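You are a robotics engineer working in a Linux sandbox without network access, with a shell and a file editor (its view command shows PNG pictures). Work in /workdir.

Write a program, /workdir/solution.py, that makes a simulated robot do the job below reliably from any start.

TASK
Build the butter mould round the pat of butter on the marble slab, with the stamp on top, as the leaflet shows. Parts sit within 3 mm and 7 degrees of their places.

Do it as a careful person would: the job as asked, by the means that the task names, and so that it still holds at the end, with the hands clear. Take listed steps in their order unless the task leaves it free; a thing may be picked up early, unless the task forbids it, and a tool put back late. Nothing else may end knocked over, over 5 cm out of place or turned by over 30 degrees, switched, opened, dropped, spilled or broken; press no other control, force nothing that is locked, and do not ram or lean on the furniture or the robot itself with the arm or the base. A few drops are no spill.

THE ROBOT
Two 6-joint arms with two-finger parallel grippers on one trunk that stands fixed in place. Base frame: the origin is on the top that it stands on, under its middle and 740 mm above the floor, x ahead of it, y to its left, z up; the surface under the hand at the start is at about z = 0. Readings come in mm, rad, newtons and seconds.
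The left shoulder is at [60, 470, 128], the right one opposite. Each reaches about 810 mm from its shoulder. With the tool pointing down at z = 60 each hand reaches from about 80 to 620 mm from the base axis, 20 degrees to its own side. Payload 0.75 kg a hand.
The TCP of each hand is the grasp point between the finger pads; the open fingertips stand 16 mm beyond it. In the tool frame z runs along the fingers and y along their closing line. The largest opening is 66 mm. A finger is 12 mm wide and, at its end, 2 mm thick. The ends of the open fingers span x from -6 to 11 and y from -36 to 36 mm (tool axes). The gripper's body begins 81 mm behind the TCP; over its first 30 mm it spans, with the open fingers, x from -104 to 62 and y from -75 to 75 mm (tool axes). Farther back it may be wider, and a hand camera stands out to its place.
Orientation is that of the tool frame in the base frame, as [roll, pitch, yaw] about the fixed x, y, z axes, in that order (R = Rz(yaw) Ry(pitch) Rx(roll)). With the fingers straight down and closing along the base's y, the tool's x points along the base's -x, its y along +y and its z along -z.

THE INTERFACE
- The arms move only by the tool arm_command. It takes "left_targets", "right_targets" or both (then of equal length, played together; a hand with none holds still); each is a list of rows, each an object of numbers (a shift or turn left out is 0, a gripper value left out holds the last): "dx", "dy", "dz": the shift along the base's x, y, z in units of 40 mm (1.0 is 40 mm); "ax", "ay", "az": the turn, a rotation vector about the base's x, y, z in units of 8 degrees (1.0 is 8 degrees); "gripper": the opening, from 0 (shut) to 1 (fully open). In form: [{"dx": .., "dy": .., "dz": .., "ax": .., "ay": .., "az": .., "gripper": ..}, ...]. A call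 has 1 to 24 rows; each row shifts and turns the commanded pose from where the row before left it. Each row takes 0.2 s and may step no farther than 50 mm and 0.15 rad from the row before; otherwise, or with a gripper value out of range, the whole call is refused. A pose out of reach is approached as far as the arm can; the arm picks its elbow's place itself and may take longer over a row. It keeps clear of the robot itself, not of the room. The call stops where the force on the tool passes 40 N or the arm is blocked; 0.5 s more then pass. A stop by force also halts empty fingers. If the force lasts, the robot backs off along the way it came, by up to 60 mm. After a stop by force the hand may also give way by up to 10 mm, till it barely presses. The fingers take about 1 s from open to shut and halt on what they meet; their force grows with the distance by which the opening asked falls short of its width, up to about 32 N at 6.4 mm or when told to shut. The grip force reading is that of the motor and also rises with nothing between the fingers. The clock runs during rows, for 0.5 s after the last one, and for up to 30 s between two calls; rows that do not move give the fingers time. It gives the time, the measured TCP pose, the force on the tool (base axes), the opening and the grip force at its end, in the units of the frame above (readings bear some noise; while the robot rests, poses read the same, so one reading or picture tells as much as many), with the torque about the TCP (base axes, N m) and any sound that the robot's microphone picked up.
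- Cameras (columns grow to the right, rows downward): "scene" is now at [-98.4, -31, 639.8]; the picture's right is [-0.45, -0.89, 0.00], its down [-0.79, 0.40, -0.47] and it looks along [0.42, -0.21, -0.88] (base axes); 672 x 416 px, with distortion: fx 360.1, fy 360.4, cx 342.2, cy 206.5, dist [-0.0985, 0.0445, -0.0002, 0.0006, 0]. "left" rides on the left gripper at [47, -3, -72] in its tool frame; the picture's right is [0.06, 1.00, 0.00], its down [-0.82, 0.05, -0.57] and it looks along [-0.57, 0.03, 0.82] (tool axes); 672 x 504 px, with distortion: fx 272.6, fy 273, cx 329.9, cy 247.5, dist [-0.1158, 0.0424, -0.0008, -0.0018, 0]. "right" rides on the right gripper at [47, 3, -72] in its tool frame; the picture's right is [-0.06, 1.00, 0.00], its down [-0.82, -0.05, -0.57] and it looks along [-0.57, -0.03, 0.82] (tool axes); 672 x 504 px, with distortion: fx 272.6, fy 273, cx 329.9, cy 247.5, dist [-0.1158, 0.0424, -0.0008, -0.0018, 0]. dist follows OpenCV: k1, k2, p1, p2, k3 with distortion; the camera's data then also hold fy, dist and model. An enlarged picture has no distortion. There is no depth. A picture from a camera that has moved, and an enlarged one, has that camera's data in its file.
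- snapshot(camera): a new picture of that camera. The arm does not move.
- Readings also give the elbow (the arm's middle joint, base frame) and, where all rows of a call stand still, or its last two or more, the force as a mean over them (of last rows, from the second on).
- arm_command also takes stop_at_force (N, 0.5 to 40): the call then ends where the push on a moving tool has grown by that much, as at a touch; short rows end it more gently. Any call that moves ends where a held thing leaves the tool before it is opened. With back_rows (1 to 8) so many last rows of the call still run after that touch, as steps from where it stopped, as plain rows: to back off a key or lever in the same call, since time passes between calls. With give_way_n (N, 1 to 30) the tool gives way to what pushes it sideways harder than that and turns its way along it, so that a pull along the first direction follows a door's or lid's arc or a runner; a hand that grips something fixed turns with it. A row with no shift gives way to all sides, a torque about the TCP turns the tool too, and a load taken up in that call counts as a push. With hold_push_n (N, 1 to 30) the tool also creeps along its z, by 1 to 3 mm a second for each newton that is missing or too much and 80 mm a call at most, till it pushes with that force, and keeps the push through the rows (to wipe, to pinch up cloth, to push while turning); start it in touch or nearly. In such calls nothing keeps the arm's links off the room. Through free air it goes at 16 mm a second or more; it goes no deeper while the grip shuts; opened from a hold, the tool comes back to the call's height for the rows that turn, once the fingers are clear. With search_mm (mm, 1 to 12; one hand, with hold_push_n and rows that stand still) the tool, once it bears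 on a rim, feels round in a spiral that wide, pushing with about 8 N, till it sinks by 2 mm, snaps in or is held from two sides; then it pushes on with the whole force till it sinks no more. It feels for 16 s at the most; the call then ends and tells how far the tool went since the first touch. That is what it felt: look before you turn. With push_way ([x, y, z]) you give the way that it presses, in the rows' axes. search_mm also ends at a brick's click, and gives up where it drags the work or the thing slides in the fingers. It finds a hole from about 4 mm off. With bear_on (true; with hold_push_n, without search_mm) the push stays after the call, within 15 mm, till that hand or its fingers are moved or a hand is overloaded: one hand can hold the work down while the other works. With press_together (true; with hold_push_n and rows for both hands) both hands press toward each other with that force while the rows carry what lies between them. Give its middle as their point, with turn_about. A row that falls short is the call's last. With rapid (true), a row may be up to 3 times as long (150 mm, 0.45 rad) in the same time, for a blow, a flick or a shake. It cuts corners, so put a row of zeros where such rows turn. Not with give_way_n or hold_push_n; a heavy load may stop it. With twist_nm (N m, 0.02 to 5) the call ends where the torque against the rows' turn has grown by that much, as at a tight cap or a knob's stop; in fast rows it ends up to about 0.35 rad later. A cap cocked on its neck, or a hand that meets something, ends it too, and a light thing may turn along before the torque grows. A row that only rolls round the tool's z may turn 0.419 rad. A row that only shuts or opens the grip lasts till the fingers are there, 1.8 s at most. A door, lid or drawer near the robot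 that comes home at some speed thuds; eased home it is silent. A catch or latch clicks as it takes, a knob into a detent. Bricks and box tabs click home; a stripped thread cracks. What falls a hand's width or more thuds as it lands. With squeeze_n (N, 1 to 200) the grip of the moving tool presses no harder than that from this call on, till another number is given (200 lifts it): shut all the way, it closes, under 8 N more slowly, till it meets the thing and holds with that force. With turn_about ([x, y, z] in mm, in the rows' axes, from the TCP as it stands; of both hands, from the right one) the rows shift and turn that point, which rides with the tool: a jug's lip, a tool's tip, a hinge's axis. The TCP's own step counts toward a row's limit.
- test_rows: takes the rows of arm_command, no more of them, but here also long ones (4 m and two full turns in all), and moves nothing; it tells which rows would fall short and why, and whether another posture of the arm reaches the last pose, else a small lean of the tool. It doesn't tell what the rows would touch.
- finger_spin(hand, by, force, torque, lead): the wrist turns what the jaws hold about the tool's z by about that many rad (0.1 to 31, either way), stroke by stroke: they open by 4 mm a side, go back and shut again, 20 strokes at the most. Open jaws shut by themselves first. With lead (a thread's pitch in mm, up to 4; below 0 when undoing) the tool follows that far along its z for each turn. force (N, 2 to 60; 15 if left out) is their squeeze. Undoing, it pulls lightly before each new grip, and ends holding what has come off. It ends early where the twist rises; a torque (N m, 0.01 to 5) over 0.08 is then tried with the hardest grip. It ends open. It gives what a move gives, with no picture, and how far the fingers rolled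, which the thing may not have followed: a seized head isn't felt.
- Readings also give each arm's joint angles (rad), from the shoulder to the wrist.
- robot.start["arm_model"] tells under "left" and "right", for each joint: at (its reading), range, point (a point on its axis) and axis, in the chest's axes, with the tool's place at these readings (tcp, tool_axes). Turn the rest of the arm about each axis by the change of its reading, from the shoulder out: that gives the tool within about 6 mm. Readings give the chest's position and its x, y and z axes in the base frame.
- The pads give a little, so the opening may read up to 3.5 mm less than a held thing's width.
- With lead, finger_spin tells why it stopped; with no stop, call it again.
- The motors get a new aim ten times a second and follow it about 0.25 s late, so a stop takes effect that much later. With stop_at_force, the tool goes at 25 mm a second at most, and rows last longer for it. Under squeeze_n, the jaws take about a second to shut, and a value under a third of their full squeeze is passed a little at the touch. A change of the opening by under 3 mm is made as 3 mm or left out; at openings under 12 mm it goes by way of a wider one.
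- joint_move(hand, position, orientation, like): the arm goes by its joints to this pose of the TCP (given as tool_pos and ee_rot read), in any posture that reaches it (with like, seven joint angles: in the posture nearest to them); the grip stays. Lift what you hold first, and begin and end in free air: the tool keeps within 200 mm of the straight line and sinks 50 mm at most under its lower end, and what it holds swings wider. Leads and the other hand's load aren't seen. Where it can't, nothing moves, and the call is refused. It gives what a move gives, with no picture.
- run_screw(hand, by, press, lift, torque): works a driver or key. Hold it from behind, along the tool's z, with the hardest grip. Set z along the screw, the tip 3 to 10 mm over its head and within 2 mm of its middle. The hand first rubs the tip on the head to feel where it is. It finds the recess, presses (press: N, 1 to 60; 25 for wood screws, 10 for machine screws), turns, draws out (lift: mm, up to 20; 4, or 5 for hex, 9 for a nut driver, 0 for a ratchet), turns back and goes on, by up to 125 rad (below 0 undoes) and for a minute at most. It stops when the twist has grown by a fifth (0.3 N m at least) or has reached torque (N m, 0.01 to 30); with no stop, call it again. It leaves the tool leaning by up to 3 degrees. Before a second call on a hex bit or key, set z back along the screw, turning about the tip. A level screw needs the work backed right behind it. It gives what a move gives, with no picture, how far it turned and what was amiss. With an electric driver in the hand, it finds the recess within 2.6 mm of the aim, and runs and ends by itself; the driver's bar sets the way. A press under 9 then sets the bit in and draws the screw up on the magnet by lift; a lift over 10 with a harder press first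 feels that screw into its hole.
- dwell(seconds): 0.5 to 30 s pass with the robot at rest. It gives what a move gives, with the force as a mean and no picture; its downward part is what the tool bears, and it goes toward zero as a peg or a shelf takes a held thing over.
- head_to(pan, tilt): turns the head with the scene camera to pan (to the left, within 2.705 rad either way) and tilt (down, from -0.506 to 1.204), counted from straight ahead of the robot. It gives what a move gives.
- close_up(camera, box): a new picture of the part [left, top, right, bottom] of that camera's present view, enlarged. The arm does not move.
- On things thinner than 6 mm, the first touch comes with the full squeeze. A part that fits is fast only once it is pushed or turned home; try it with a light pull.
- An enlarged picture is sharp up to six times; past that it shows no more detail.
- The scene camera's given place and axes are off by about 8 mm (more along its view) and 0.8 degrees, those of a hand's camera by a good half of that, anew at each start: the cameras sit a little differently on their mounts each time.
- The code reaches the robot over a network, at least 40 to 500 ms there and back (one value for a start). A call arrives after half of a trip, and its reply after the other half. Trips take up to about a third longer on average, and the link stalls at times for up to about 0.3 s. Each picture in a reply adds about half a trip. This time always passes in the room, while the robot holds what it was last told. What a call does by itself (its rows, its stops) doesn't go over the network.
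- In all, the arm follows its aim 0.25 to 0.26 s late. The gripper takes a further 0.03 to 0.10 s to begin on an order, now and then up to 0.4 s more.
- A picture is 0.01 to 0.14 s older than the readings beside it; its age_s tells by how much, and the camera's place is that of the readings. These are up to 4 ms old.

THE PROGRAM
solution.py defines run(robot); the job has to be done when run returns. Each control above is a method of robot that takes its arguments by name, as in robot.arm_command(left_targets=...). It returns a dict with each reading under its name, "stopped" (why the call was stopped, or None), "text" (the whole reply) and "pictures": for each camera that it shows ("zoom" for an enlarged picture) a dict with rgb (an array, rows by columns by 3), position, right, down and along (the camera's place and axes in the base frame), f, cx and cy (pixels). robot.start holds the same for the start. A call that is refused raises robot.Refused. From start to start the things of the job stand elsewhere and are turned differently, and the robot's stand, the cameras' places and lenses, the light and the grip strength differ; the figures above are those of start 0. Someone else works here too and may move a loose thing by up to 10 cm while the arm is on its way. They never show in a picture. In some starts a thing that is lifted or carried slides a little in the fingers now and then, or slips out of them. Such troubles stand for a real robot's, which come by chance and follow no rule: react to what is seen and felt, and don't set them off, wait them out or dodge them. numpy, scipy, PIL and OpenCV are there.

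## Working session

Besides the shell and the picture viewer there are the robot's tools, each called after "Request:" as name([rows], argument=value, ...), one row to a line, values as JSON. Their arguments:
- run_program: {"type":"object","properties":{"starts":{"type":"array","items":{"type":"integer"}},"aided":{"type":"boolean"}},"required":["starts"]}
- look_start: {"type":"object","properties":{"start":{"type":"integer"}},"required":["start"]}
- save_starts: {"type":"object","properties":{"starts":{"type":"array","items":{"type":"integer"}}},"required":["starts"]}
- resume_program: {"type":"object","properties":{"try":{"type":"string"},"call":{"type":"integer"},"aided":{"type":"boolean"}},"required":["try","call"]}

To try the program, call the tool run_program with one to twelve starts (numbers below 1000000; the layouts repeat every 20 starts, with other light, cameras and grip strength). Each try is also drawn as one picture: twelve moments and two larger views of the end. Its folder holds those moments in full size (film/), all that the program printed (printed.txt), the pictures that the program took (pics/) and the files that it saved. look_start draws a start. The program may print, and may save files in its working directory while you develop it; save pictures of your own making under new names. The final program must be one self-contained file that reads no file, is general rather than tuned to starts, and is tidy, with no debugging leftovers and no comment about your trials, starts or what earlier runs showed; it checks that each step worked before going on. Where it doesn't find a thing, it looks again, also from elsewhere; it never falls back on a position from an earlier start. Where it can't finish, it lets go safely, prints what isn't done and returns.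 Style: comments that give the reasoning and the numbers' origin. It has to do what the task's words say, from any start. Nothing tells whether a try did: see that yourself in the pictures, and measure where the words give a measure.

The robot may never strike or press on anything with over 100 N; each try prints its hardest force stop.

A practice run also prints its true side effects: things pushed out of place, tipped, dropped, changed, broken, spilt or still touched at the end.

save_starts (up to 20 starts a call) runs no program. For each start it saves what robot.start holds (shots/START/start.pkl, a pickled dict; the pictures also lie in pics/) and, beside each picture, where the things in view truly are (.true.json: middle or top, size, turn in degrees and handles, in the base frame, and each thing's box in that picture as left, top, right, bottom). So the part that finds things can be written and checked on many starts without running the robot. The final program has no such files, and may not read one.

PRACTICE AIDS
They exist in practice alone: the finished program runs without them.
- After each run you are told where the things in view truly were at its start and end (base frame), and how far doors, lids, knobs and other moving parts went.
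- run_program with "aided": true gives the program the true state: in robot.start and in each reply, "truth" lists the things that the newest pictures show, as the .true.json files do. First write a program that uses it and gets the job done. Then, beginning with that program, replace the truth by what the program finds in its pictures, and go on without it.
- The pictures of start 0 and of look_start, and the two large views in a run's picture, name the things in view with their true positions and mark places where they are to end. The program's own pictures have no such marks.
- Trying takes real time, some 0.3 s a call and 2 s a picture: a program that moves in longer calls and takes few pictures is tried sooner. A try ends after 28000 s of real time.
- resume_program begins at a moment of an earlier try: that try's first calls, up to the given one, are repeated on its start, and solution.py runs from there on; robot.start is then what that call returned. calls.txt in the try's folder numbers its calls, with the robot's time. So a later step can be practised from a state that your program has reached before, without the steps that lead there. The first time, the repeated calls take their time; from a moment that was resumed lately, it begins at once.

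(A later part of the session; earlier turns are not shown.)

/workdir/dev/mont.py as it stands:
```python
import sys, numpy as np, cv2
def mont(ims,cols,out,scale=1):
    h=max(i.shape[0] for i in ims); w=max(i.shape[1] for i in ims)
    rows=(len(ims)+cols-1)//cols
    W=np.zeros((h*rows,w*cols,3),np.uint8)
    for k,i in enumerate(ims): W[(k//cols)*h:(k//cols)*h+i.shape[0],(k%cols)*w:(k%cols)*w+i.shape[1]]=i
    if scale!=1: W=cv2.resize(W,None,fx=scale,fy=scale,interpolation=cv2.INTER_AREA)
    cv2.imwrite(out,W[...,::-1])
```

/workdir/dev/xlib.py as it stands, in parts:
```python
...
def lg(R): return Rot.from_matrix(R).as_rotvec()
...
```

View /tmp/m0.png

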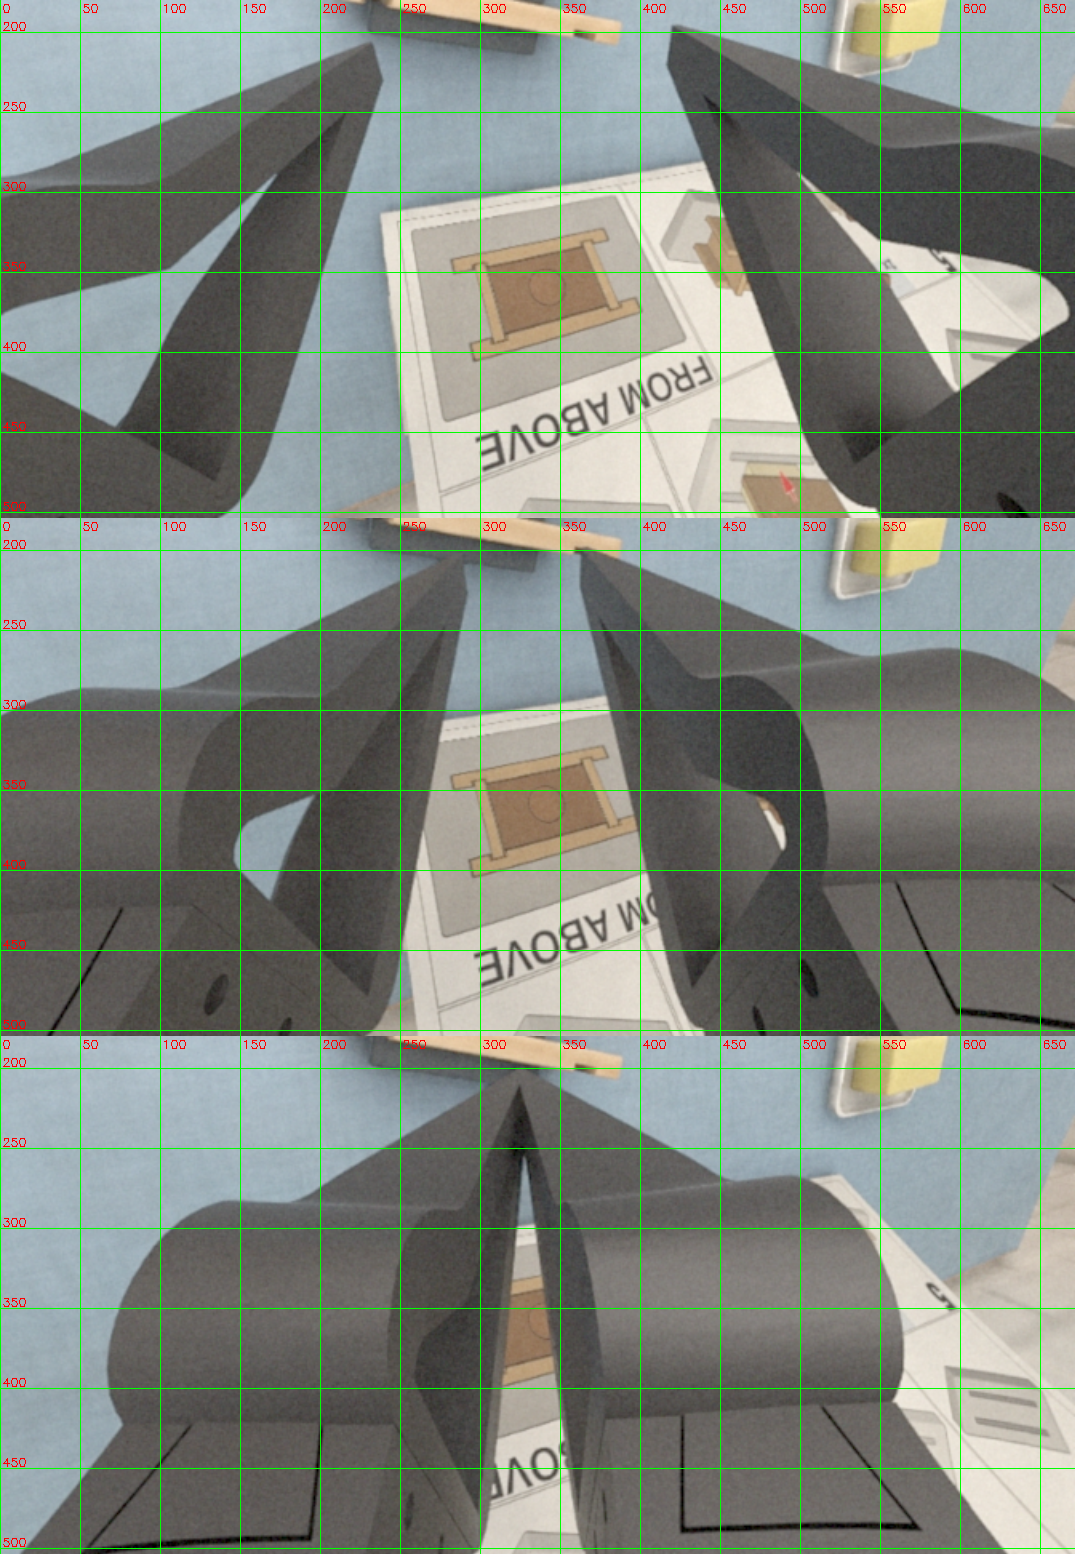

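```bash
cd /workdir; cat > /tmp/t.py <<'E'
import sys,pickle,cv2,numpy as np; sys.path.insert(0,'dev')
from xlib import *
L=[e for e in pickle.load(open('runs/005_start5/log.pkl','rb'))['log'] if e['kind']=='pic']
e=L[32]; p=e['pic']; r=e['r']
Rt=Rot.from_euler('xyz',r['right_ee_rot']).as_matrix(); t=np.array(r['right_tool_pos'])
C=Rt.T@(p['position']-t); Rc=Rt.T@np.stack([p['right'],p['down'],p['along']],1); print(C,Rc.round(4))
K=np.array([[p['f'],0,p['cx']],[0,p['fy'],p['cy']],[0,0,1]])
def ray(u):
    x=cv2.undistortPoints(np.array([[u]],float),K,p['dist'])[0,0]; d=Rc@np.r_[x,1]; return d/np.linalg.norm(d)
def tri(obs,side):
    A=0;b=0
    for w,u in obs:
        d=ray(u); M=np.eye(3)-np.outer(d,d); c=C-np.array([0,side*w/2,0]); A=A+M;b=b+M@c
    return np.linalg.solve(A,b).round(1)
print('tip near R',tri([(65.9,(420,196)),(25.9,(363,198))],1),'L',tri([(65.9,(233,206)),(25.9,(288,203))],-1))
print('tip far R',tri([(65.9,(417,220)),(25.9,(363,223))],1),'L',tri([(65.9,(239,230)),(25.9,(291,226))],-1))
print('knee in R',tri([(65.9,(551,273)),(25.9,(433,280)),(0,(350,284))],1),'L',tri([(65.9,(103,295)),(25.9,(207,291)),(0,(287,289))],-1))
print('knee out R',tri([(25.9,(533,265)),(0,(458,271))],1),'L',tri([(25.9,(110,287)),(0,(182,284))],-1))
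print('hole bottom R',tri([(65.9,(534,470)),(25.9,(433,475))],1),'L',tri([(65.9,(136,480)),(25.9,(231,479))],-1))
print('base in R',tri([(25.9,(513,410)),(0,(378,419))],1),'L',tri([(25.9,(118,422)),(0,(245,423))],-1))
print('base out', [ (C+ray(u)*((30-C[0])/ray(u)[0])).round(1) for u in [(559,408),(77,421),(564,370),(500,267),(145,283)]])
# gripper body from the left camera and the scene
for i in (19,29,31):
    q=L[i]['pic']; r=L[i]['r']; print(r['right_tool_pos'],r['right_ee_rot'])
E
python3 /tmp/t.py
```

```text
[ 47.14749676   2.64237702 -71.96514012] [[-0.0593 -0.8168 -0.5739]
 [ 0.9982 -0.0491 -0.0333]
 [-0.001  -0.5748  0.8183]]
tip near R [ 6.4 -1.1 14.9] L [ 6.  -1.6 15.4]
tip far R [-3.4 -1.1 14.8] L [-3.8 -1.9 15.5]
knee in R [ 17.9   4.1 -40.5] L [ 17.   -6.2 -40. ]
knee out R [ 18.4  21.7 -39.1] L [ 19.5 -22.7 -40.8]
hole bottom R [-19.6   6.3 -56.9] L [-19.7  -8.4 -57. ]
base in R [ 19.7   5.6 -61.2] L [ 19.9  -7.  -61.4]
base out [array([ 30. ,  15.3, -65.3]), array([ 30. , -14.3, -65.2]), array([ 30. ,  17.3, -63. ]), array([ 30. ,  18.3, -52.3]), array([ 30. , -17.3, -52.2])]
[270.5, -179.0, 170.0] [2.78, -0.291, 1.708]
[269.3, -179.9, 167.6] [2.784, -0.288, 1.711]
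[266.8, -179.1, 166.7] [2.782, -0.311, -3.007]
```

```bash
cd /workdir; cat > /tmp/t.py <<'E'
import sys,pickle,cv2,numpy as np; sys.path.insert(0,'dev')
from xlib import *
np.set_printoptions(precision=1,suppress=True)
L=[e for e in pickle.load(open('runs/005_start5/log.pkl','rb'))['log'] if e['kind']=='move']
k0=set(L[0]['r'].keys())
for e in L[:18]:
    r=e['r'];h=e['h']
    R=Rot.from_euler('xyz',r[h+'_ee_rot']).as_matrix()
    print(h,e['cmd'][0],np.array(r[h+'_tool_pos'])-e['cmd'][0],np.degrees(lg(R@e['cmd'][1].T)),r[h+'_joint angles'],{k:r[k] for k in r if k not in k0 and 'left_' not in k and 'left j' not in k})
print(k0)
E
python3 /tmp/t.py
```

```text
right [178.7  60.4 160.3] [ 4.  -4.5 -2.9] [-0.8 -1.  -0.1] [1.232, 0.983, 0.0, 0.244, 0.337, 2.04, 1.3] {}
right [160.6  81.7 140.3] [ 22.  -27.2  15.2] [ -0.1  -1.3 -89. ] [1.232, 1.002, 0.0, 0.213, 0.34, 2.063, 1.286] {}
right [134.8  28.5 134.5] [ 20.6 -27.3   9.9] [ 27.   31.9 -77.8] [1.339, 0.113, 0.0, 1.822, 0.133, 0.642, 1.843] {'right_mean force': [1.23, 5.74, -0.06]}
right [ 247.4 -149.3  156.3] [ 19.6 -27.   13.9] [ -2.4  -1.3 -88.1] [0.874, -0.15, 0.0, 1.965, 0.173, 1.061, 2.576] {'right_mean force': [1.79, 2.65, -1.01]}
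right [ 236.3 -123.6  156.3] [ 19.2 -30.2  17.4] [ -0.2  -1.4 -88.8] [0.866, 0.159, 0.0, 1.588, 0.284, 1.573, 1.049] {'right_mean force': [-3.04, -4.1, -1.88]}
right [ 279.4 -167.6  164.6] [ 17.9 -28.8  18.4] [-44.1  26.  -73.2] [0.653, 0.363, 0.0, 1.375, 0.41, 1.962, -0.471] {'right_mean force': [-4.94, -3.01, -1.82]}
right [ 241.8 -197.   164.6] [ 20.4 -27.8  16.4] [ -9.1  49.9 -72.9] [0.489, -0.059, 0.0, 1.953, 0.656, 1.478, 0.042] {'right_mean force': [4.13, 2.35, 0.7]}
right [  60.8 -175.8  126. ] [ 19.7 -29.7  19.5] [-10.8  60.9 -63.3] [0.935, -0.464, 0.0, 2.527, 0.951, 1.04, 0.103] {'right_mean force': [2.81, 2.63, 0.63]}
right [  66.  -117.1  145.9] [ 20.  -30.9  17.9] [-25.9  15.2 -84. ] [1.255, 0.061, 0.0, 1.787, 0.386, 1.578, 0.079] {'right_mean force': [-1.49, -4.02, -1.61]}
right [ 250. -150.  200.] [ 18.3 -29.7  12.1] [ -1.3  29.4 -83.7] [0.696, 0.014, 0.0, 1.681, 0.463, 1.539, 0.579] {}
right [ 250. -150.  150.] [ 20.5 -29.   20. ] [ 28.9  -1.2 -83.6] [0.995, -0.25, 0.0, 2.107, -0.12, 0.836, 2.541] {'right_mean force': [0.94, 0.84, 2.12]}
left [274.  253.3 145.9] [0.  1.7 2.5] [-0.4 -0.2  0.2] [0.787, -0.148, 0.0, 2.009, 0.002, 1.276, 0.265] {'right_mean force': [0.88, 0.42, 1.7]}
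left [294.  299.8 131.6] [0.3 0.6 1.6] [-0.5  0.6  0.1] [0.4, -0.267, 0.0, 2.224, 0.379, 1.08, -1.332] {'right_mean force': [0.61, 0.38, 1.24]}
left [ 35.  222.8 161.6] [ 1.2  4.2 -2.4] [ 0.3  0.5 -0.2] [1.696, -0.586, 0.0, 2.37, -0.04, 1.016, 0.14] {'right_mean force': [0.49, -0.12, 1.07]}
left [ 32.8 160.  168. ] [ 1.2  2.8 -0.3] [0.7 0.8 0.7] [1.731, -0.068, 0.0, 1.862, -0.12, 1.47, -0.857] {'right_mean force': [0.2, -0.03, 0.9]}
left [250. 200. 200.] [-1.9  1.6 -1.7] [ 0.1  0.7 -0.4] [0.953, -0.093, 0.0, 1.777, 0.009, 1.466, -0.627] {}
left [250. 130. 200.] [-0.9 -1.3 -3.8] [ 0.3  1.2 -0.6] [0.803, -0.213, 0.0, 2.108, 0.773, 0.808, -1.196] {'right_mean force': [0.32, 0.1, 0.37]}
right [ 250. -150.  150.] [ 16.8 -29.1  16.7] [  0.2  29.6 -83.8] [0.698, 0.026, 0.0, 1.82, 0.478, 1.379, 0.506] {'right_mean force': [-3.76, -2.54, -1.76]}
{'right_force', 'left_force', 'left_elbow', 'pictures', 'left_joint angles', 'right_grip_force', 'right_tool_pos', 'right_ee_rot', 'text', 'left_grip_force', 'stopped', 'left_ee_rot', 'right_width', 'chest axes', 'right_joint angles', "right joints allow a turn about the tool's z of", 'right hand out of reach, approached as far as the arm can', 'left_wrist_torque', 'left_width', 'left_tool_pos', 'right_elbow', 'head pan, tilt', 'truth', 'chest position', 't', 'right_wrist_torque'}
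```

```bash
cd /workdir; cat > dev/a_geom.py <<'E'
import itertools

import cv2
import numpy as np
from scipy.ndimage import gaussian_filter1d
from scipy.spatial import ConvexHull
from scipy.spatial.transform import Rotation

# ======================================================================
# Poses: 4 x 4 matrices, in mm and rad
# ======================================================================
DEG = np.pi / 180


def pose(shift=(0, 0, 0), turn=(0, 0, 0)):
    """A pose from a place and a rotation vector."""
    T = np.eye(4)
    T[:3, :3] = Rotation.from_rotvec(turn).as_matrix()
    T[:3, 3] = shift
    return T


def flat(x, y, z=0.0, yaw=0.0):
    return pose((x, y, z), (0, 0, yaw))


def inv(T):
    out = np.eye(4)
    out[:3, :3] = T[:3, :3].T
    out[:3, 3] = -T[:3, :3].T @ T[:3, 3]
    return out


def apply(T, points):
    return np.asarray(points, float) @ T[:3, :3].T + T[:3, 3]


def turn_of(T):
    return Rotation.from_matrix(T[:3, :3]).as_rotvec()


def yaw_of(T):
    return np.arctan2(T[1, 0], T[0, 0])


def offset(A, B):
    """B as seen from A: shift and rotation vector, in A's axes."""
    D = inv(A) @ B
    return np.r_[D[:3, 3], turn_of(D)]


def raised(T, dz):
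    return flat(0, 0, dz) @ T


def blend(A, B, s):
    """The pose a fraction s along the straight way from A to B."""
    d = offset(A, B)
    return A @ pose(d[:3] * s, d[3:] * s)


def unit(v):
    return v / np.maximum(np.linalg.norm(v, axis=-1, keepdims=True), 1e-9)


def wrap(angle):
    return (angle + np.pi) % (2 * np.pi) - np.pi
E
cat > dev/b_shapes.py <<'E'
from a_geom import *
# ======================================================================
# The shapes of the things and of the hand
# ======================================================================
# Typical colours (RGB).  Only their ratios are used, so a camera's cast and brightness cancel.
TABLE, MARBLE, GROOVE, WOOD, STAMP, BUTTER, BLOCK, ROBOT, DISH, PAPER = range(10)
COLOURS = np.array([(115, 145, 170), (210, 202, 196), (70, 66, 62), (180, 135, 85), (150, 98, 56),
                    (195, 180, 92), (54, 58, 59), (40, 40, 40), (175, 168, 158), (205, 198, 182)], float)


class Solid:
    """A convex piece of a shape: it hides what lies behind it, and the hand must keep off it."""

    def __init__(self, corners, colour):
        self.corners = np.array(corners, float)
        self.colour = colour
        self.planes = np.unique(ConvexHull(self.corners).equations.round(6), axis=0)


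def box(xs, ys, zs, colour):
    return Solid(list(itertools.product(xs, ys, zs)), colour)


def prism(rings, colour, sides=12):
    """A round solid about z through the given (radius, height) rings."""
    a = np.arange(sides) * 2 * np.pi / sides
    return Solid([(r * np.cos(t), r * np.sin(t), z) for r, z in rings for t in a], colour)


def edge(a, b, n1, n2, radius=0.0, marked=False):
    """A straight edge from a to b between faces with outward normals n1 and n2.

    It is rounded by radius.  A plain edge shows only as an outline; a marked one divides two
    colours and so shows from everywhere.
    """
    return np.r_[a, b, n1, n2, radius, marked]


def box_edges(xs, ys, zs, radius):
    limits, eye, out = np.array([xs, ys, zs], float), np.eye(3), []
    for k in range(3):
        i, j = (k + 1) % 3, (k + 2) % 3
        for si, sj in itertools.product((0, 1), repeat=2):
            corner = limits[i, si] * eye[i] + limits[j, sj] * eye[j]
            out.append(edge(corner + (limits[k, 0] + radius + 0.5) * eye[k],
                            corner + (limits[k, 1] - radius - 0.5) * eye[k],
                            (2 * si - 1) * eye[i], (2 * sj - 1) * eye[j], radius))
    return out


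class Shape:
    def __init__(self, solids, edges=(), colour=ROBOT):
        self.solids, self.colour = solids, colour
        self.edges = np.array(edges, float).reshape(-1, 14)
        self.corners = np.vstack([s.corners for s in solids])
        self.planes = np.vstack([s.planes for s in solids])
        self.counts = np.array([len(s.planes) for s in solids])
        self.middle = (self.corners.min(0) + self.corners.max(0)) / 2
        self.radius = np.linalg.norm(self.corners - self.middle, axis=1).max()


def span(length):
    return -length / 2, length / 2


def plain_shape(size, radius, colour):
    limits = span(size[0]), span(size[1]), (0, size[2])
    return Shape([box(*limits, colour)], box_edges(*limits, radius), colour)


def slab_shape(length=180, width=130, top=24, radius=2.5, g_len=130, g_wide=12.5, g_y=30.5):
    solids = [box(span(length), span(width), (0, top), MARBLE)]
    edges = box_edges(span(length), span(width), (0, top), radius)
    x = g_len / 2
    for y in (-g_y, g_y):
        solids.append(box((-x, x), (y - g_wide / 2, y + g_wide / 2), (top - 0.3, top + 0.02), GROOVE))
        for s in (-1, 1):
            rim = y + s * g_wide / 2
            edges.append(edge((1 - x, rim, top), (x - 1, rim, top), (0, 0, 1), (0, -s, 0), 0, True))
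            edges.append(edge((s * x, y - 4.5, top), (s * x, y + 4.5, top), (0, 0, 1), (-s, 0, 0), 0, True))
    return Shape(solids, edges, MARBLE)


def side_shape(length=128, thick=11, top=62, radius=1.0, n_x=45, n_wide=12, n_deep=4):
    """The notches are in the +y face."""
    xs, ys, zs = span(length), span(thick), (0, top)
    floor, a, b = thick / 2 - n_deep, n_x - n_wide / 2, n_x + n_wide / 2
    solids = [box(xs, (ys[0], floor), zs, WOOD)]
    solids += [box(part, (floor, ys[1]), zs, WOOD) for part in ((xs[0], -b), (-a, a), (b, xs[1]))]
    return Shape(solids, box_edges(xs, ys, zs, radius), WOOD)


def stamp_shape(length=80, width=48, plate=12, radius=1.5, knob=13.5, neck=7.5, chin=36, top=56):
    limits = span(length), span(width), (0, plate)
    solids = [box(*limits, STAMP), prism([(neck, plate), (neck, chin)], STAMP),
              prism([(knob - 3, chin), (knob, chin + 3), (knob, top - 4), (knob - 4, top)], STAMP)]
    return Shape(solids, box_edges(*limits, radius), STAMP)


def finger_shape(side, near=6.2, far=-3.6, tip=15.2, y_in=0.25, y_out=2.0, knee_x=19.0, knee_y=22.2, root_x=-25.0, root_y=6.0):
    """One finger, from the middle of its own side of the opening; side is the sign of its y."""
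    m = np.array([1, side, 1])
    blade = [(x, y, tip) for x in (far, near) for y in (y_in, y_out)]
    blade += [(knee_x, 5.2, -40), (knee_x, knee_y, -40), (root_x, root_y, -60), (root_x, 28, -60)]
    solids = [Solid(np.array(blade) * m, ROBOT),
              box((-26, 25), (5 * side, 29 * side), (-81, -44), ROBOT)]
    edges = []
    for a, b, out in (((near, y_out, tip), (knee_x, knee_y, -40), (1, 1, 0.6)),
                      ((far, y_in, tip), (root_x, root_y, -60), (-0.2, -1, 0)),
                      ((near, y_in, tip), (far, y_in, tip), (0, -1, 0))):
        a, b = np.array(a) * m, np.array(b) * m
        edges.append(edge(a + 0.06 * (b - a), a + 0.8 * (b - a), unit(np.array(out) * m), unit(np.array(out) * m), 0, True))
    return Shape(solids, edges, ROBOT)


def palm_shape():
    return Shape([box((-22, 32), span(200), (-112, -70), ROBOT),
                  box((-35, 35), span(70), (-215, -112), ROBOT),
                  box((36, 62), span(24), (-95, -74), ROBOT),
                  box((-104, -35), span(46), (-135, -78), ROBOT)])
E
cat > dev/c_fit.py <<'E'
from b_shapes import *
# ======================================================================
# Measuring poses: the edges of the shapes are fitted to the pictures
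# ======================================================================


class Body:
    """Something rigid at the pose T.  With a parent it rides on that, at the pose 'mount' in it."""

    def __init__(self, name, shape=None, T=None, parent=None, mount=None):
        self.name, self.shape, self.parent, self.mount = name, shape, parent, mount
        self.T = np.eye(4) if T is None else T

    @property
    def place(self):
        return self.T if self.parent is None else self.parent.place @ self.mount

    @property
    def root(self):
        return self if self.parent is None else self.parent.root


class View:
    """One picture, and the body that stands for its camera (x right, y down, z along)."""

    def __init__(self, picture, camera):
        self.camera = camera
        self.rgb = np.asarray(picture["rgb"], np.float32)
        self.focal = np.array([picture["f"], picture.get("fy", picture["f"])], float)
        self.centre = np.array([picture["cx"], picture["cy"]], float)
        self.dist = np.array(picture.get("dist", np.zeros(5)), float)

    def project(self, points):
        p = apply(inv(self.camera.place), points)
        xy = p[..., :2] / np.maximum(p[..., 2:], 1.0)
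        x, y = np.clip(xy[..., 0], -3, 3), np.clip(xy[..., 1], -3, 3)
        k1, k2, p1, p2, k3 = self.dist
        r2 = x * x + y * y
        k = 1 + r2 * (k1 + r2 * (k2 + r2 * k3))
        bent = np.stack([x * k + 2 * p1 * x * y + p2 * (r2 + 2 * x * x),
                         y * k + p1 * (r2 + 2 * y * y) + 2 * p2 * x * y], -1)
        return bent * self.focal + self.centre

    def rays(self, pixels):
        K = np.array([[self.focal[0], 0, self.centre[0]], [0, self.focal[1], self.centre[1]], [0, 0, 1]])
        xy = cv2.undistortPoints(np.asarray(pixels, float).reshape(-1, 1, 2), K, self.dist)[:, 0]
        return unit(np.c_[xy, np.ones(len(xy))] @ self.camera.place[:3, :3].T)

    def on_level(self, pixels, z):
        """Where the rays through these pixels meet the level z."""
        eye, d = self.camera.place[:3, 3], self.rays(pixels)
        return eye + d * ((z - eye[2]) / np.minimum(d[:, 2], -0.02))[:, None]

    def inside(self, pixels, margin=0):
        size = np.array(self.rgb.shape[1::-1]) - 1
        return np.all((pixels >= margin) & (pixels <= size - margin), -1)

    def colours(self, pixels):
        pixels = np.asarray(pixels, np.float32)
        return cv2.remap(self.rgb, pixels[..., 0], pixels[..., 1], cv2.INTER_LINEAR,
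                         borderMode=cv2.BORDER_REPLICATE)


def tint(rgb):
    """Two colour ratios and, with less weight because shade changes it, the brightness; all as logs."""
    v = np.log(np.maximum(rgb, 0) + 6.0)
    return np.stack([v[..., 0] - v[..., 1], v[..., 1] - v[..., 2], 0.3 * v[..., 1]], -1)


TINTS = tint(COLOURS)


def cast(eye, rays, bodies):
    """What each ray meets first: its distance, its colour, and which body (-1: the table)."""
    depth = np.where(rays[:, 2] < -1e-3, -eye[2] / np.minimum(rays[:, 2], -1e-3), 1e5)
    colour, who = np.full(len(rays), TABLE), np.full(len(rays), -1)
    for k, body in enumerate(bodies):
        shape, back = body.shape, inv(body.place)
        o, d = apply(back, eye), rays @ back[:3, :3].T
        near = np.flatnonzero(np.linalg.norm(np.cross(d, shape.middle - o), axis=1) < shape.radius)
        if not len(near):
            continue
        slope = d[near] @ shape.planes[:, :3].T
        slope[np.abs(slope) < 1e-9] = 1e-9
        t = -(shape.planes[:, :3] @ o + shape.planes[:, 3]) / slope
        first = np.cumsum(shape.counts) - shape.counts
        enter = np.maximum.reduceat(np.where(slope < 0, t, -1e9), first, axis=1)
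        leave = np.minimum.reduceat(np.where(slope > 0, t, 1e9), first, axis=1)
        enter[(enter > leave) | (enter < 8)] = 1e9      # a camera doesn't see its own housing
        hit = enter.min(1) < depth[near]
        depth[near[hit]], who[near[hit]] = enter.min(1)[hit], k
        colour[near[hit]] = np.array([s.colour for s in shape.solids])[enter.argmin(1)[hit]]
    return depth, colour, who


def outline_points(shape, eye, which, along):
    """Where the edges 'which' appear from the eye (in the shape's frame), and their outward way."""
    E = shape.edges[which]
    a, b, n1, n2, radius = E[:, :3], E[:, 3:6], E[:, 6:9], E[:, 9:12], E[:, 12:13]
    core = a + (b - a) * along[:, None] - radius * (n1 + n2)
    way = unit(b - a)
    out = unit(np.cross(way, core - eye))
    marked = E[:, 13] > 0
    # Outward is away from the solid; on a marked edge it is where the second face looks.
    out *= np.sign(np.sum(out * np.where(marked[:, None], n2, n1 + n2), 1))[:, None]
    point = core + radius * out
    faces = (np.sum(n1 * (eye - point), 1) > 0).astype(int) + (np.sum(n2 * (eye - point), 1) > 0)
    return point, way, out, marked | (faces == 1)


def expected_edges(view, body, bodies, spacing=7.0):
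    """Points on the body's edges that should show in this view, and the change of tint across each."""
    shape, T, eye = body.shape, body.place, view.camera.place[:3, 3]
    which, along = [], []
    for k, e in enumerate(shape.edges):
        marks = np.linspace(0, 1, 17)
        px = view.project(apply(T, e[:3] + np.outer(marks, e[3:6] - e[:3])))
        run = np.r_[0, np.cumsum(np.minimum(np.linalg.norm(np.diff(px, axis=0), axis=1), 80))]
        n = int(np.clip(run[-1] / spacing, 2, 60))
        along.append(np.interp((np.arange(n) + 0.5) / n * run[-1], run, marks))
        which.append(np.full(n, k))
    which, along = np.concatenate(which), np.concatenate(along)
    local, way, out, shows = outline_points(shape, apply(inv(T), eye), which, along)
    point, way, out = apply(T, local), way @ T[:3, :3].T, out @ T[:3, :3].T
    px = view.project(point)
    ahead = (point - eye) @ view.camera.place[:3, 2]
    keep = shows & view.inside(px, 5) & (ahead > 15)
    keep &= np.abs(np.sum(way * unit(point - eye), 1)) < 0.96       # not seen end-on
    if not keep.any():
        return None
    which, along, local, point, way, out, px, ahead = (
        v[keep] for v in (which, along, local, point, way, out, px, ahead))
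    # One ray just inside the edge and one just outside tell what hides it and what lies behind it.
    mm_per_px = ahead / view.focal[0]
    reach = (0.45 * shape.edges[which, 12] + np.maximum(0.6, 2 * mm_per_px))[:, None]
    depth, colour, who = (v.reshape(2, -1) for v in cast(
        eye, unit(np.vstack([point - reach * out, point + reach * out]) - eye), bodies))
    own = np.linalg.norm(point - eye, axis=1)
    change = TINTS[colour[1]] - TINTS[colour[0]]
    keep = (who[0] == bodies.index(body)) & (colour[0] == shape.colour) & (depth[1] > own - 4)
    keep &= (np.linalg.norm(change, axis=1) > 0.17) & ((colour[1] != ROBOT) | (shape.colour == ROBOT))
    if not keep.any():
        return None
    tangent = unit(view.project(point + 0.3 * way) - px)
    normal = tangent[:, ::-1] * (1, -1)
    normal *= np.sign(np.sum(normal * (view.project(point + 0.3 * out) - px), 1))[:, None]
    found = dict(which=which, along=along, local=local, px=px, normal=normal, change=change, scale=mm_per_px)
    return {name: v[keep] for name, v in found.items()}


def find_edges(view, marks, reach):
    """Look across each expected edge, up to reach px, for the expected change of tint.

    Gives how far off it lies (px, outward) and whether there is one.
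    """
    n, margin = len(marks["px"]), 6
    steps = np.arange(-int(reach.max()) - margin, int(reach.max()) + margin + 1)
    line = marks["px"][:, None] + steps[None, :, None] * marks["normal"][:, None]
    tangent = marks["normal"][:, None, ::-1] * (1, -1)
    profile = sum(view.colours(line + s * tangent) for s in (-2.4, -1.2, 0, 1.2, 2.4)) / 5
    slope = np.linalg.norm(gaussian_filter1d(profile, 0.9, axis=1, order=1), axis=2)
    tints = tint(gaussian_filter1d(profile, 0.7, axis=1))
    change = np.roll(tints, -3, 1) - np.roll(tints, 3, 1)
    size = np.linalg.norm(marks["change"], axis=1)[:, None]
    match = np.sum(change * marks["change"][:, None], 2) / size
    agree = match / np.maximum(np.linalg.norm(change, axis=2), 1e-6)
    peak = (slope >= np.roll(slope, 1, 1)) & (slope > np.roll(slope, -1, 1)) & (slope > 2.5)
    peak &= (match > 0.35 * size) & (agree > 0.6) & (np.abs(steps) <= reach[:, None]) & view.inside(line, 2)
    score = np.where(peak, np.minimum(match / size, 1.2) * agree ** 2 * np.sqrt(slope)
                     * np.exp(-0.5 * (steps / reach[:, None]) ** 2), 0)
    at = np.clip(score.argmax(1), 1, len(steps) - 2)
    before, top, after = (slope[np.arange(n), at + k] for k in (-1, 0, 1))
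    fine = 0.5 * (before - after) / np.minimum(before - 2 * top + after, -1e-6)
    return steps[at] + np.clip(fine, -0.5, 0.5), score.max(1) > 0


class Tie:
    """What is known beforehand: 'body' lies at T (in 'base', if given), give or take shift and turn.

    The leeway counts along the axes of the frame 'about' of the body (its own if left out).
    """

    def __init__(self, body, T, shift, turn, base=None, about=None):
        self.body, self.T, self.base = body, T.copy(), base
        self.about = np.eye(4) if about is None else about
        self.leeway = np.r_[np.ones(3) * shift, np.ones(3) * turn * DEG]

    def error(self):
        wanted = self.T if self.base is None else self.base.place @ self.T
        return offset(wanted @ self.about, self.body.place @ self.about) / self.leeway


def twist_map(T):
    """How a small step of a frame (in its own axes) shows in the frame that lies at T in it."""
    R, t = T[:3, :3].T, T[:3, 3]
    return np.block([[R, R @ np.cross(np.eye(3), t).T], [np.zeros((3, 3)), R]])


class Fit:
    """Least squares over the poses of all tied bodies, from the edges of 'targets' in the views."""

    EDGE_MM, EDGE_PX = 0.08, 0.3        # scatter of one edge point: the shape's, and the picture's

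    def __init__(self, views, targets, bodies, ties):
        self.views, self.targets, self.bodies, self.ties = views, targets, bodies, ties
        self.free = list(dict.fromkeys(t.body for t in ties))
        self.size = 6 * len(self.free)
        self.seen = []

    def columns(self, body):
        k = self.free.index(body)
        return slice(6 * k, 6 * k + 6)

    def tie_terms(self):
        H, g = np.zeros((self.size, self.size)), np.zeros(self.size)
        for tie in self.ties:
            J = np.zeros((6, self.size))
            J[:, self.columns(tie.body)] = twist_map(tie.about)
            if tie.base is not None and tie.base.root in self.free:
                root = tie.base.root
                J[:, self.columns(root)] -= twist_map(inv(root.T) @ tie.body.T @ tie.about)
            J /= tie.leeway[:, None]
            H += J.T @ J
            g -= J.T @ tie.error()
        return H, g

    def edge_terms(self, view, body, marks):
        """How far each expected edge point now lies from where it was expected, and its derivatives."""
        point = apply(body.place, marks["local"])
        px = view.project(point)
        grad = np.stack([np.sum((view.project(point + 0.05 * e) - px) * marks["normal"], 1) / 0.05
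                         for e in np.eye(3)], 1)
        J = np.zeros((len(px), self.size))
        for root, sign in ((body.root, 1), (view.camera.root, -1)):
            if root in self.free:
                local = grad @ root.T[:3, :3]
                J[:, self.columns(root)] += sign * np.c_[local, np.cross(apply(inv(root.T), point), local)]
        return np.sum((px - marks["px"]) * marks["normal"], 1), J

    def solve(self, rounds=(60, 30, 14, 7, 4, 3)):
        """Each round looks for the edges anew, at most so many px away, and refits."""
        doubt = np.linalg.inv(self.tie_terms()[0])
        for limit in rounds:
            self.seen = []
            for view, body in itertools.product(self.views, self.targets):
                marks = expected_edges(view, body, self.bodies)
                if marks is not None:
                    J = self.edge_terms(view, body, marks)[1]
                    spread = np.sqrt(np.maximum(np.sum(J @ doubt * J, 1), 0))
                    marks["reach"] = np.clip(2.5 * spread + 2, 3, limit)
                    marks["off"], marks["found"] = find_edges(view, marks, marks["reach"])
                    self.seen.append((view, body, marks))
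            for strict in (0.5, 0.25, 0.12, 0.06):
                H, g = self.tie_terms()
                for view, body, marks in self.seen:
                    moved, J = self.edge_terms(view, body, marks)
                    marks["left"] = marks["off"] - moved
                    sigma = np.hypot(self.EDGE_PX, self.EDGE_MM / marks["scale"])
                    width = np.maximum(1.5 * sigma, strict * marks["reach"])
                    # Points on one edge share their errors, so a long edge counts as about 8 points.
                    share = np.minimum(1, 8 / np.bincount(marks["which"])[marks["which"]])
                    w = share * marks["found"] / (1 + (marks["left"] / width) ** 2) ** 2 * (1.5 / width) ** 2
                    H += J.T * w @ J
                    g += J.T @ (w * marks["left"])
                step = np.linalg.solve(H, g)
                for body in self.free:
                    d = step[self.columns(body)]
                    body.T = body.T @ pose(d[:3], d[3:])
        self.doubt = np.linalg.inv(H)
        return self

    def support(self, body, view=None):
        """How many of the body's expected edge points were found in place, and how many were expected."""
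        good = total = 0
        for v, b, marks in self.seen:
            if b is body and view in (None, v):
                close = np.abs(marks["left"]) < np.maximum(1.2, 0.35 / marks["scale"])
                good, total = good + np.sum(marks["found"] & close), total + len(close)
        return int(good), total
E
cat > dev/dbg.py <<'E'
from c_fit import *
from mont import mont
def draw(fit,view,scale=1):
    im=view.rgb.astype(np.uint8).copy()
    if scale!=1: im=cv2.resize(im,None,fx=scale,fy=scale,interpolation=cv2.INTER_LINEAR)
    for v,b,m in fit.seen:
        if v is not view: continue
        px=view.project(apply(b.place,m['local']))
        close=m['found']&(np.abs(m['left'])<np.maximum(1.2,0.35/m['scale']))
        for p,c in zip(px,close):
            q=(p+0.5)*scale-0.5
            cv2.circle(im,(int(q[0]*16),int(q[1]*16)),22,(0,255,0) if c else (255,0,0),-1,cv2.LINE_AA,4)
    return im
def wire(im,view,bodies,col=(255,255,0)):
    for b in bodies:
        for s in b.shape.solids:
            P=apply(b.place,s.corners)
            if (apply(inv(view.camera.place),P)[:,2]<5).any(): continue
            h=cv2.convexHull(view.project(P).astype(np.float32))
            cv2.polylines(im,[np.round(h).astype(np.int32)],True,col,1)
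    return im
def campose(p):
    T=np.eye(4); M=np.stack([p['right'],p['down'],p['along']],1); u,_,vt=np.linalg.svd(M); T[:3,:3]=u@vt; T[:3,3]=p['position']; return T
def toolpose(r,h):
    T=np.eye(4); T[:3,:3]=Rotation.from_euler('xyz',r[h+'_ee_rot']).as_matrix(); T[:3,3]=r[h+'_tool_pos']; return T
E
cat > /tmp/t.py <<'E'
import sys,pickle,time; sys.path.insert(0,'dev')
from dbg import *
np.set_printoptions(precision=2,suppress=True,linewidth=150)
D=pickle.load(open('runs/005_start5/log.pkl','rb')); L=[e for e in D['log'] if e['kind']=='pic']
SH={'grooved marble slab':slab_shape(),'long mould side':side_shape(),'short mould end':plain_shape((8,56,66),1,WOOD),'pat of butter':plain_shape((76,45,36),3,BUTTER),'butter stamp':stamp_shape(),
'long slotted block':plain_shape((90,100,20),2,BLOCK),'small slotted block':plain_shape((110,50,20),2,BLOCK),'butter dish':plain_shape((125,95,4),1,DISH)}
B=[Body(t['name'],SH[t['name']],flat(*t['centre'][:2],t['foot_top_z'][0],t['yaw']*DEG)) for t in D['start']['truth'] if t['name'] in SH]
ims=[]
for i in (0,2,4,6,8,10,12,14,16,20,22,24,26):
    e=L[i]; h=e['cam']; Tt=toolpose(e['r'],h)
    hand=Body('hand',palm_shape(),Tt.copy()); cam=Body('cam',parent=hand,mount=inv(Tt)@campose(e['pic']))
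    F=[Body('f',finger_shape(s),parent=hand,mount=flat(0,s*33)) for s in(-1,1)]
    views=[View(e['pic'],cam),View(L[i+1]['pic'],cam)]
    ties=[Tie(hand,Tt,8,3.5,about=flat(0,0,-200))]
    tg=[b for b in B if b.name!='butter dish']
    t0=time.time(); f=Fit(views[:1],tg,B+F+[hand],ties).solve()
    T0={b:b.T.copy() for b in tg}
    f=Fit(views,tg,B+F+[hand],ties+[Tie(b,b.T,(1,1,.01),(.01,.01,.6)) for b in tg]).solve((12,7,4,3))
    d=offset(Tt,hand.T)
    print(i,e['tag'],'%.1fs'%(time.time()-t0),Tt[:3,:3]@d[:3],np.degrees(Tt[:3,:3]@d[3:]),[f.support(b) for b in tg])
    ims+= [wire(draw(f,views[0]),views[0],F),draw(f,views[1])]
    for b in tg: b.T=T0[b]
mont([ims[k] for k in (0,1,8,9,14,15)],2,'/tmp/m0.png')
E
python3 /tmp/t.py
```

```text
0 slab 0.6s [-8.21 11.54 -1.02] [3.4  0.02 1.  ] [(411, 584), (17, 17), (16, 23), (4, 4), (9, 9), (0, 7), (24, 28), (20, 21), (12, 35)]
2 slab 0.6s [-6.41 11.75 -2.08] [3.2  0.69 0.94] [(354, 563), (16, 16), (27, 27), (3, 3), (15, 15), (3, 5), (26, 27), (18, 21), (14, 50)]
4 slab 0.4s [-4.89  7.73  2.12] [ 2.64 -1.14  0.52] [(358, 538), (14, 18), (0, 0), (23, 24), (0, 0), (50, 58), (7, 13), (0, 0), (0, 0)]
6 long 0.5s [-1.5   7.75  1.66] [ 2.5  -1.94  0.51] [(29, 93), (98, 99), (0, 0), (105, 109), (0, 0), (0, 0), (68, 68), (43, 97), (0, 0)]
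8 long 0.4s [-4.66  8.84 -1.77] [ 3.45 -0.9   0.39] [(112, 175), (117, 118), (0, 0), (86, 86), (0, 0), (0, 0), (0, 0), (115, 139), (0, 0)]
10 long 0.6s [-5.41  5.46 -3.  ] [ 3.46 -1.18 -0.39] [(118, 222), (124, 124), (0, 0), (121, 126), (0, 0), (11, 11), (63, 64), (9, 84), (0, 5)]
12 long 0.6s [-1.65  5.62  0.11] [ 2.49 -2.4  -1.09] [(170, 243), (122, 122), (17, 17), (110, 111), (15, 17), (0, 0), (10, 10), (53, 96), (5, 7)]
14 stamp 0.5s [-1.65  6.35 -0.08] [ 1.97 -2.28 -1.78] [(78, 132), (29, 30), (7, 7), (32, 33), (4, 10), (8, 8), (131, 139), (18, 18), (2, 26)]
16 stamp 0.5s [-10.17   8.1   -3.99] [ 3.22  0.03 -0.16] [(92, 123), (18, 18), (12, 17), (5, 5), (10, 15), (2, 3), (126, 168), (5, 7), (11, 12)]
20 butter 0.4s [-3.44 -2.98  4.15] [-0.76  1.13 -1.47] [(60, 107), (0, 5), (0, 0), (0, 0), (0, 0), (125, 165), (0, 0), (1, 1), (0, 0)]
22 butter 0.5s [-1.91 -1.09  6.11] [-1.37 -0.17 -1.3 ] [(59, 84), (11, 13), (11, 16), (13, 13), (0, 4), (151, 166), (0, 3), (10, 10), (20, 24)]
24 short 0.5s [-4.45  2.62  0.52] [ 1.05  0.47 -1.57] [(127, 198), (9, 9), (81, 90), (5, 5), (83, 83), (6, 9), (11, 25), (2, 3), (21, 58)]
26 short 0.5s [-4.36  5.99 -0.24] [ 1.05  1.49 -1.8 ] [(139, 200), (0, 0), (92, 93), (0, 0), (58, 59), (0, 0), (0, 0), (0, 0), (89, 133)]
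```

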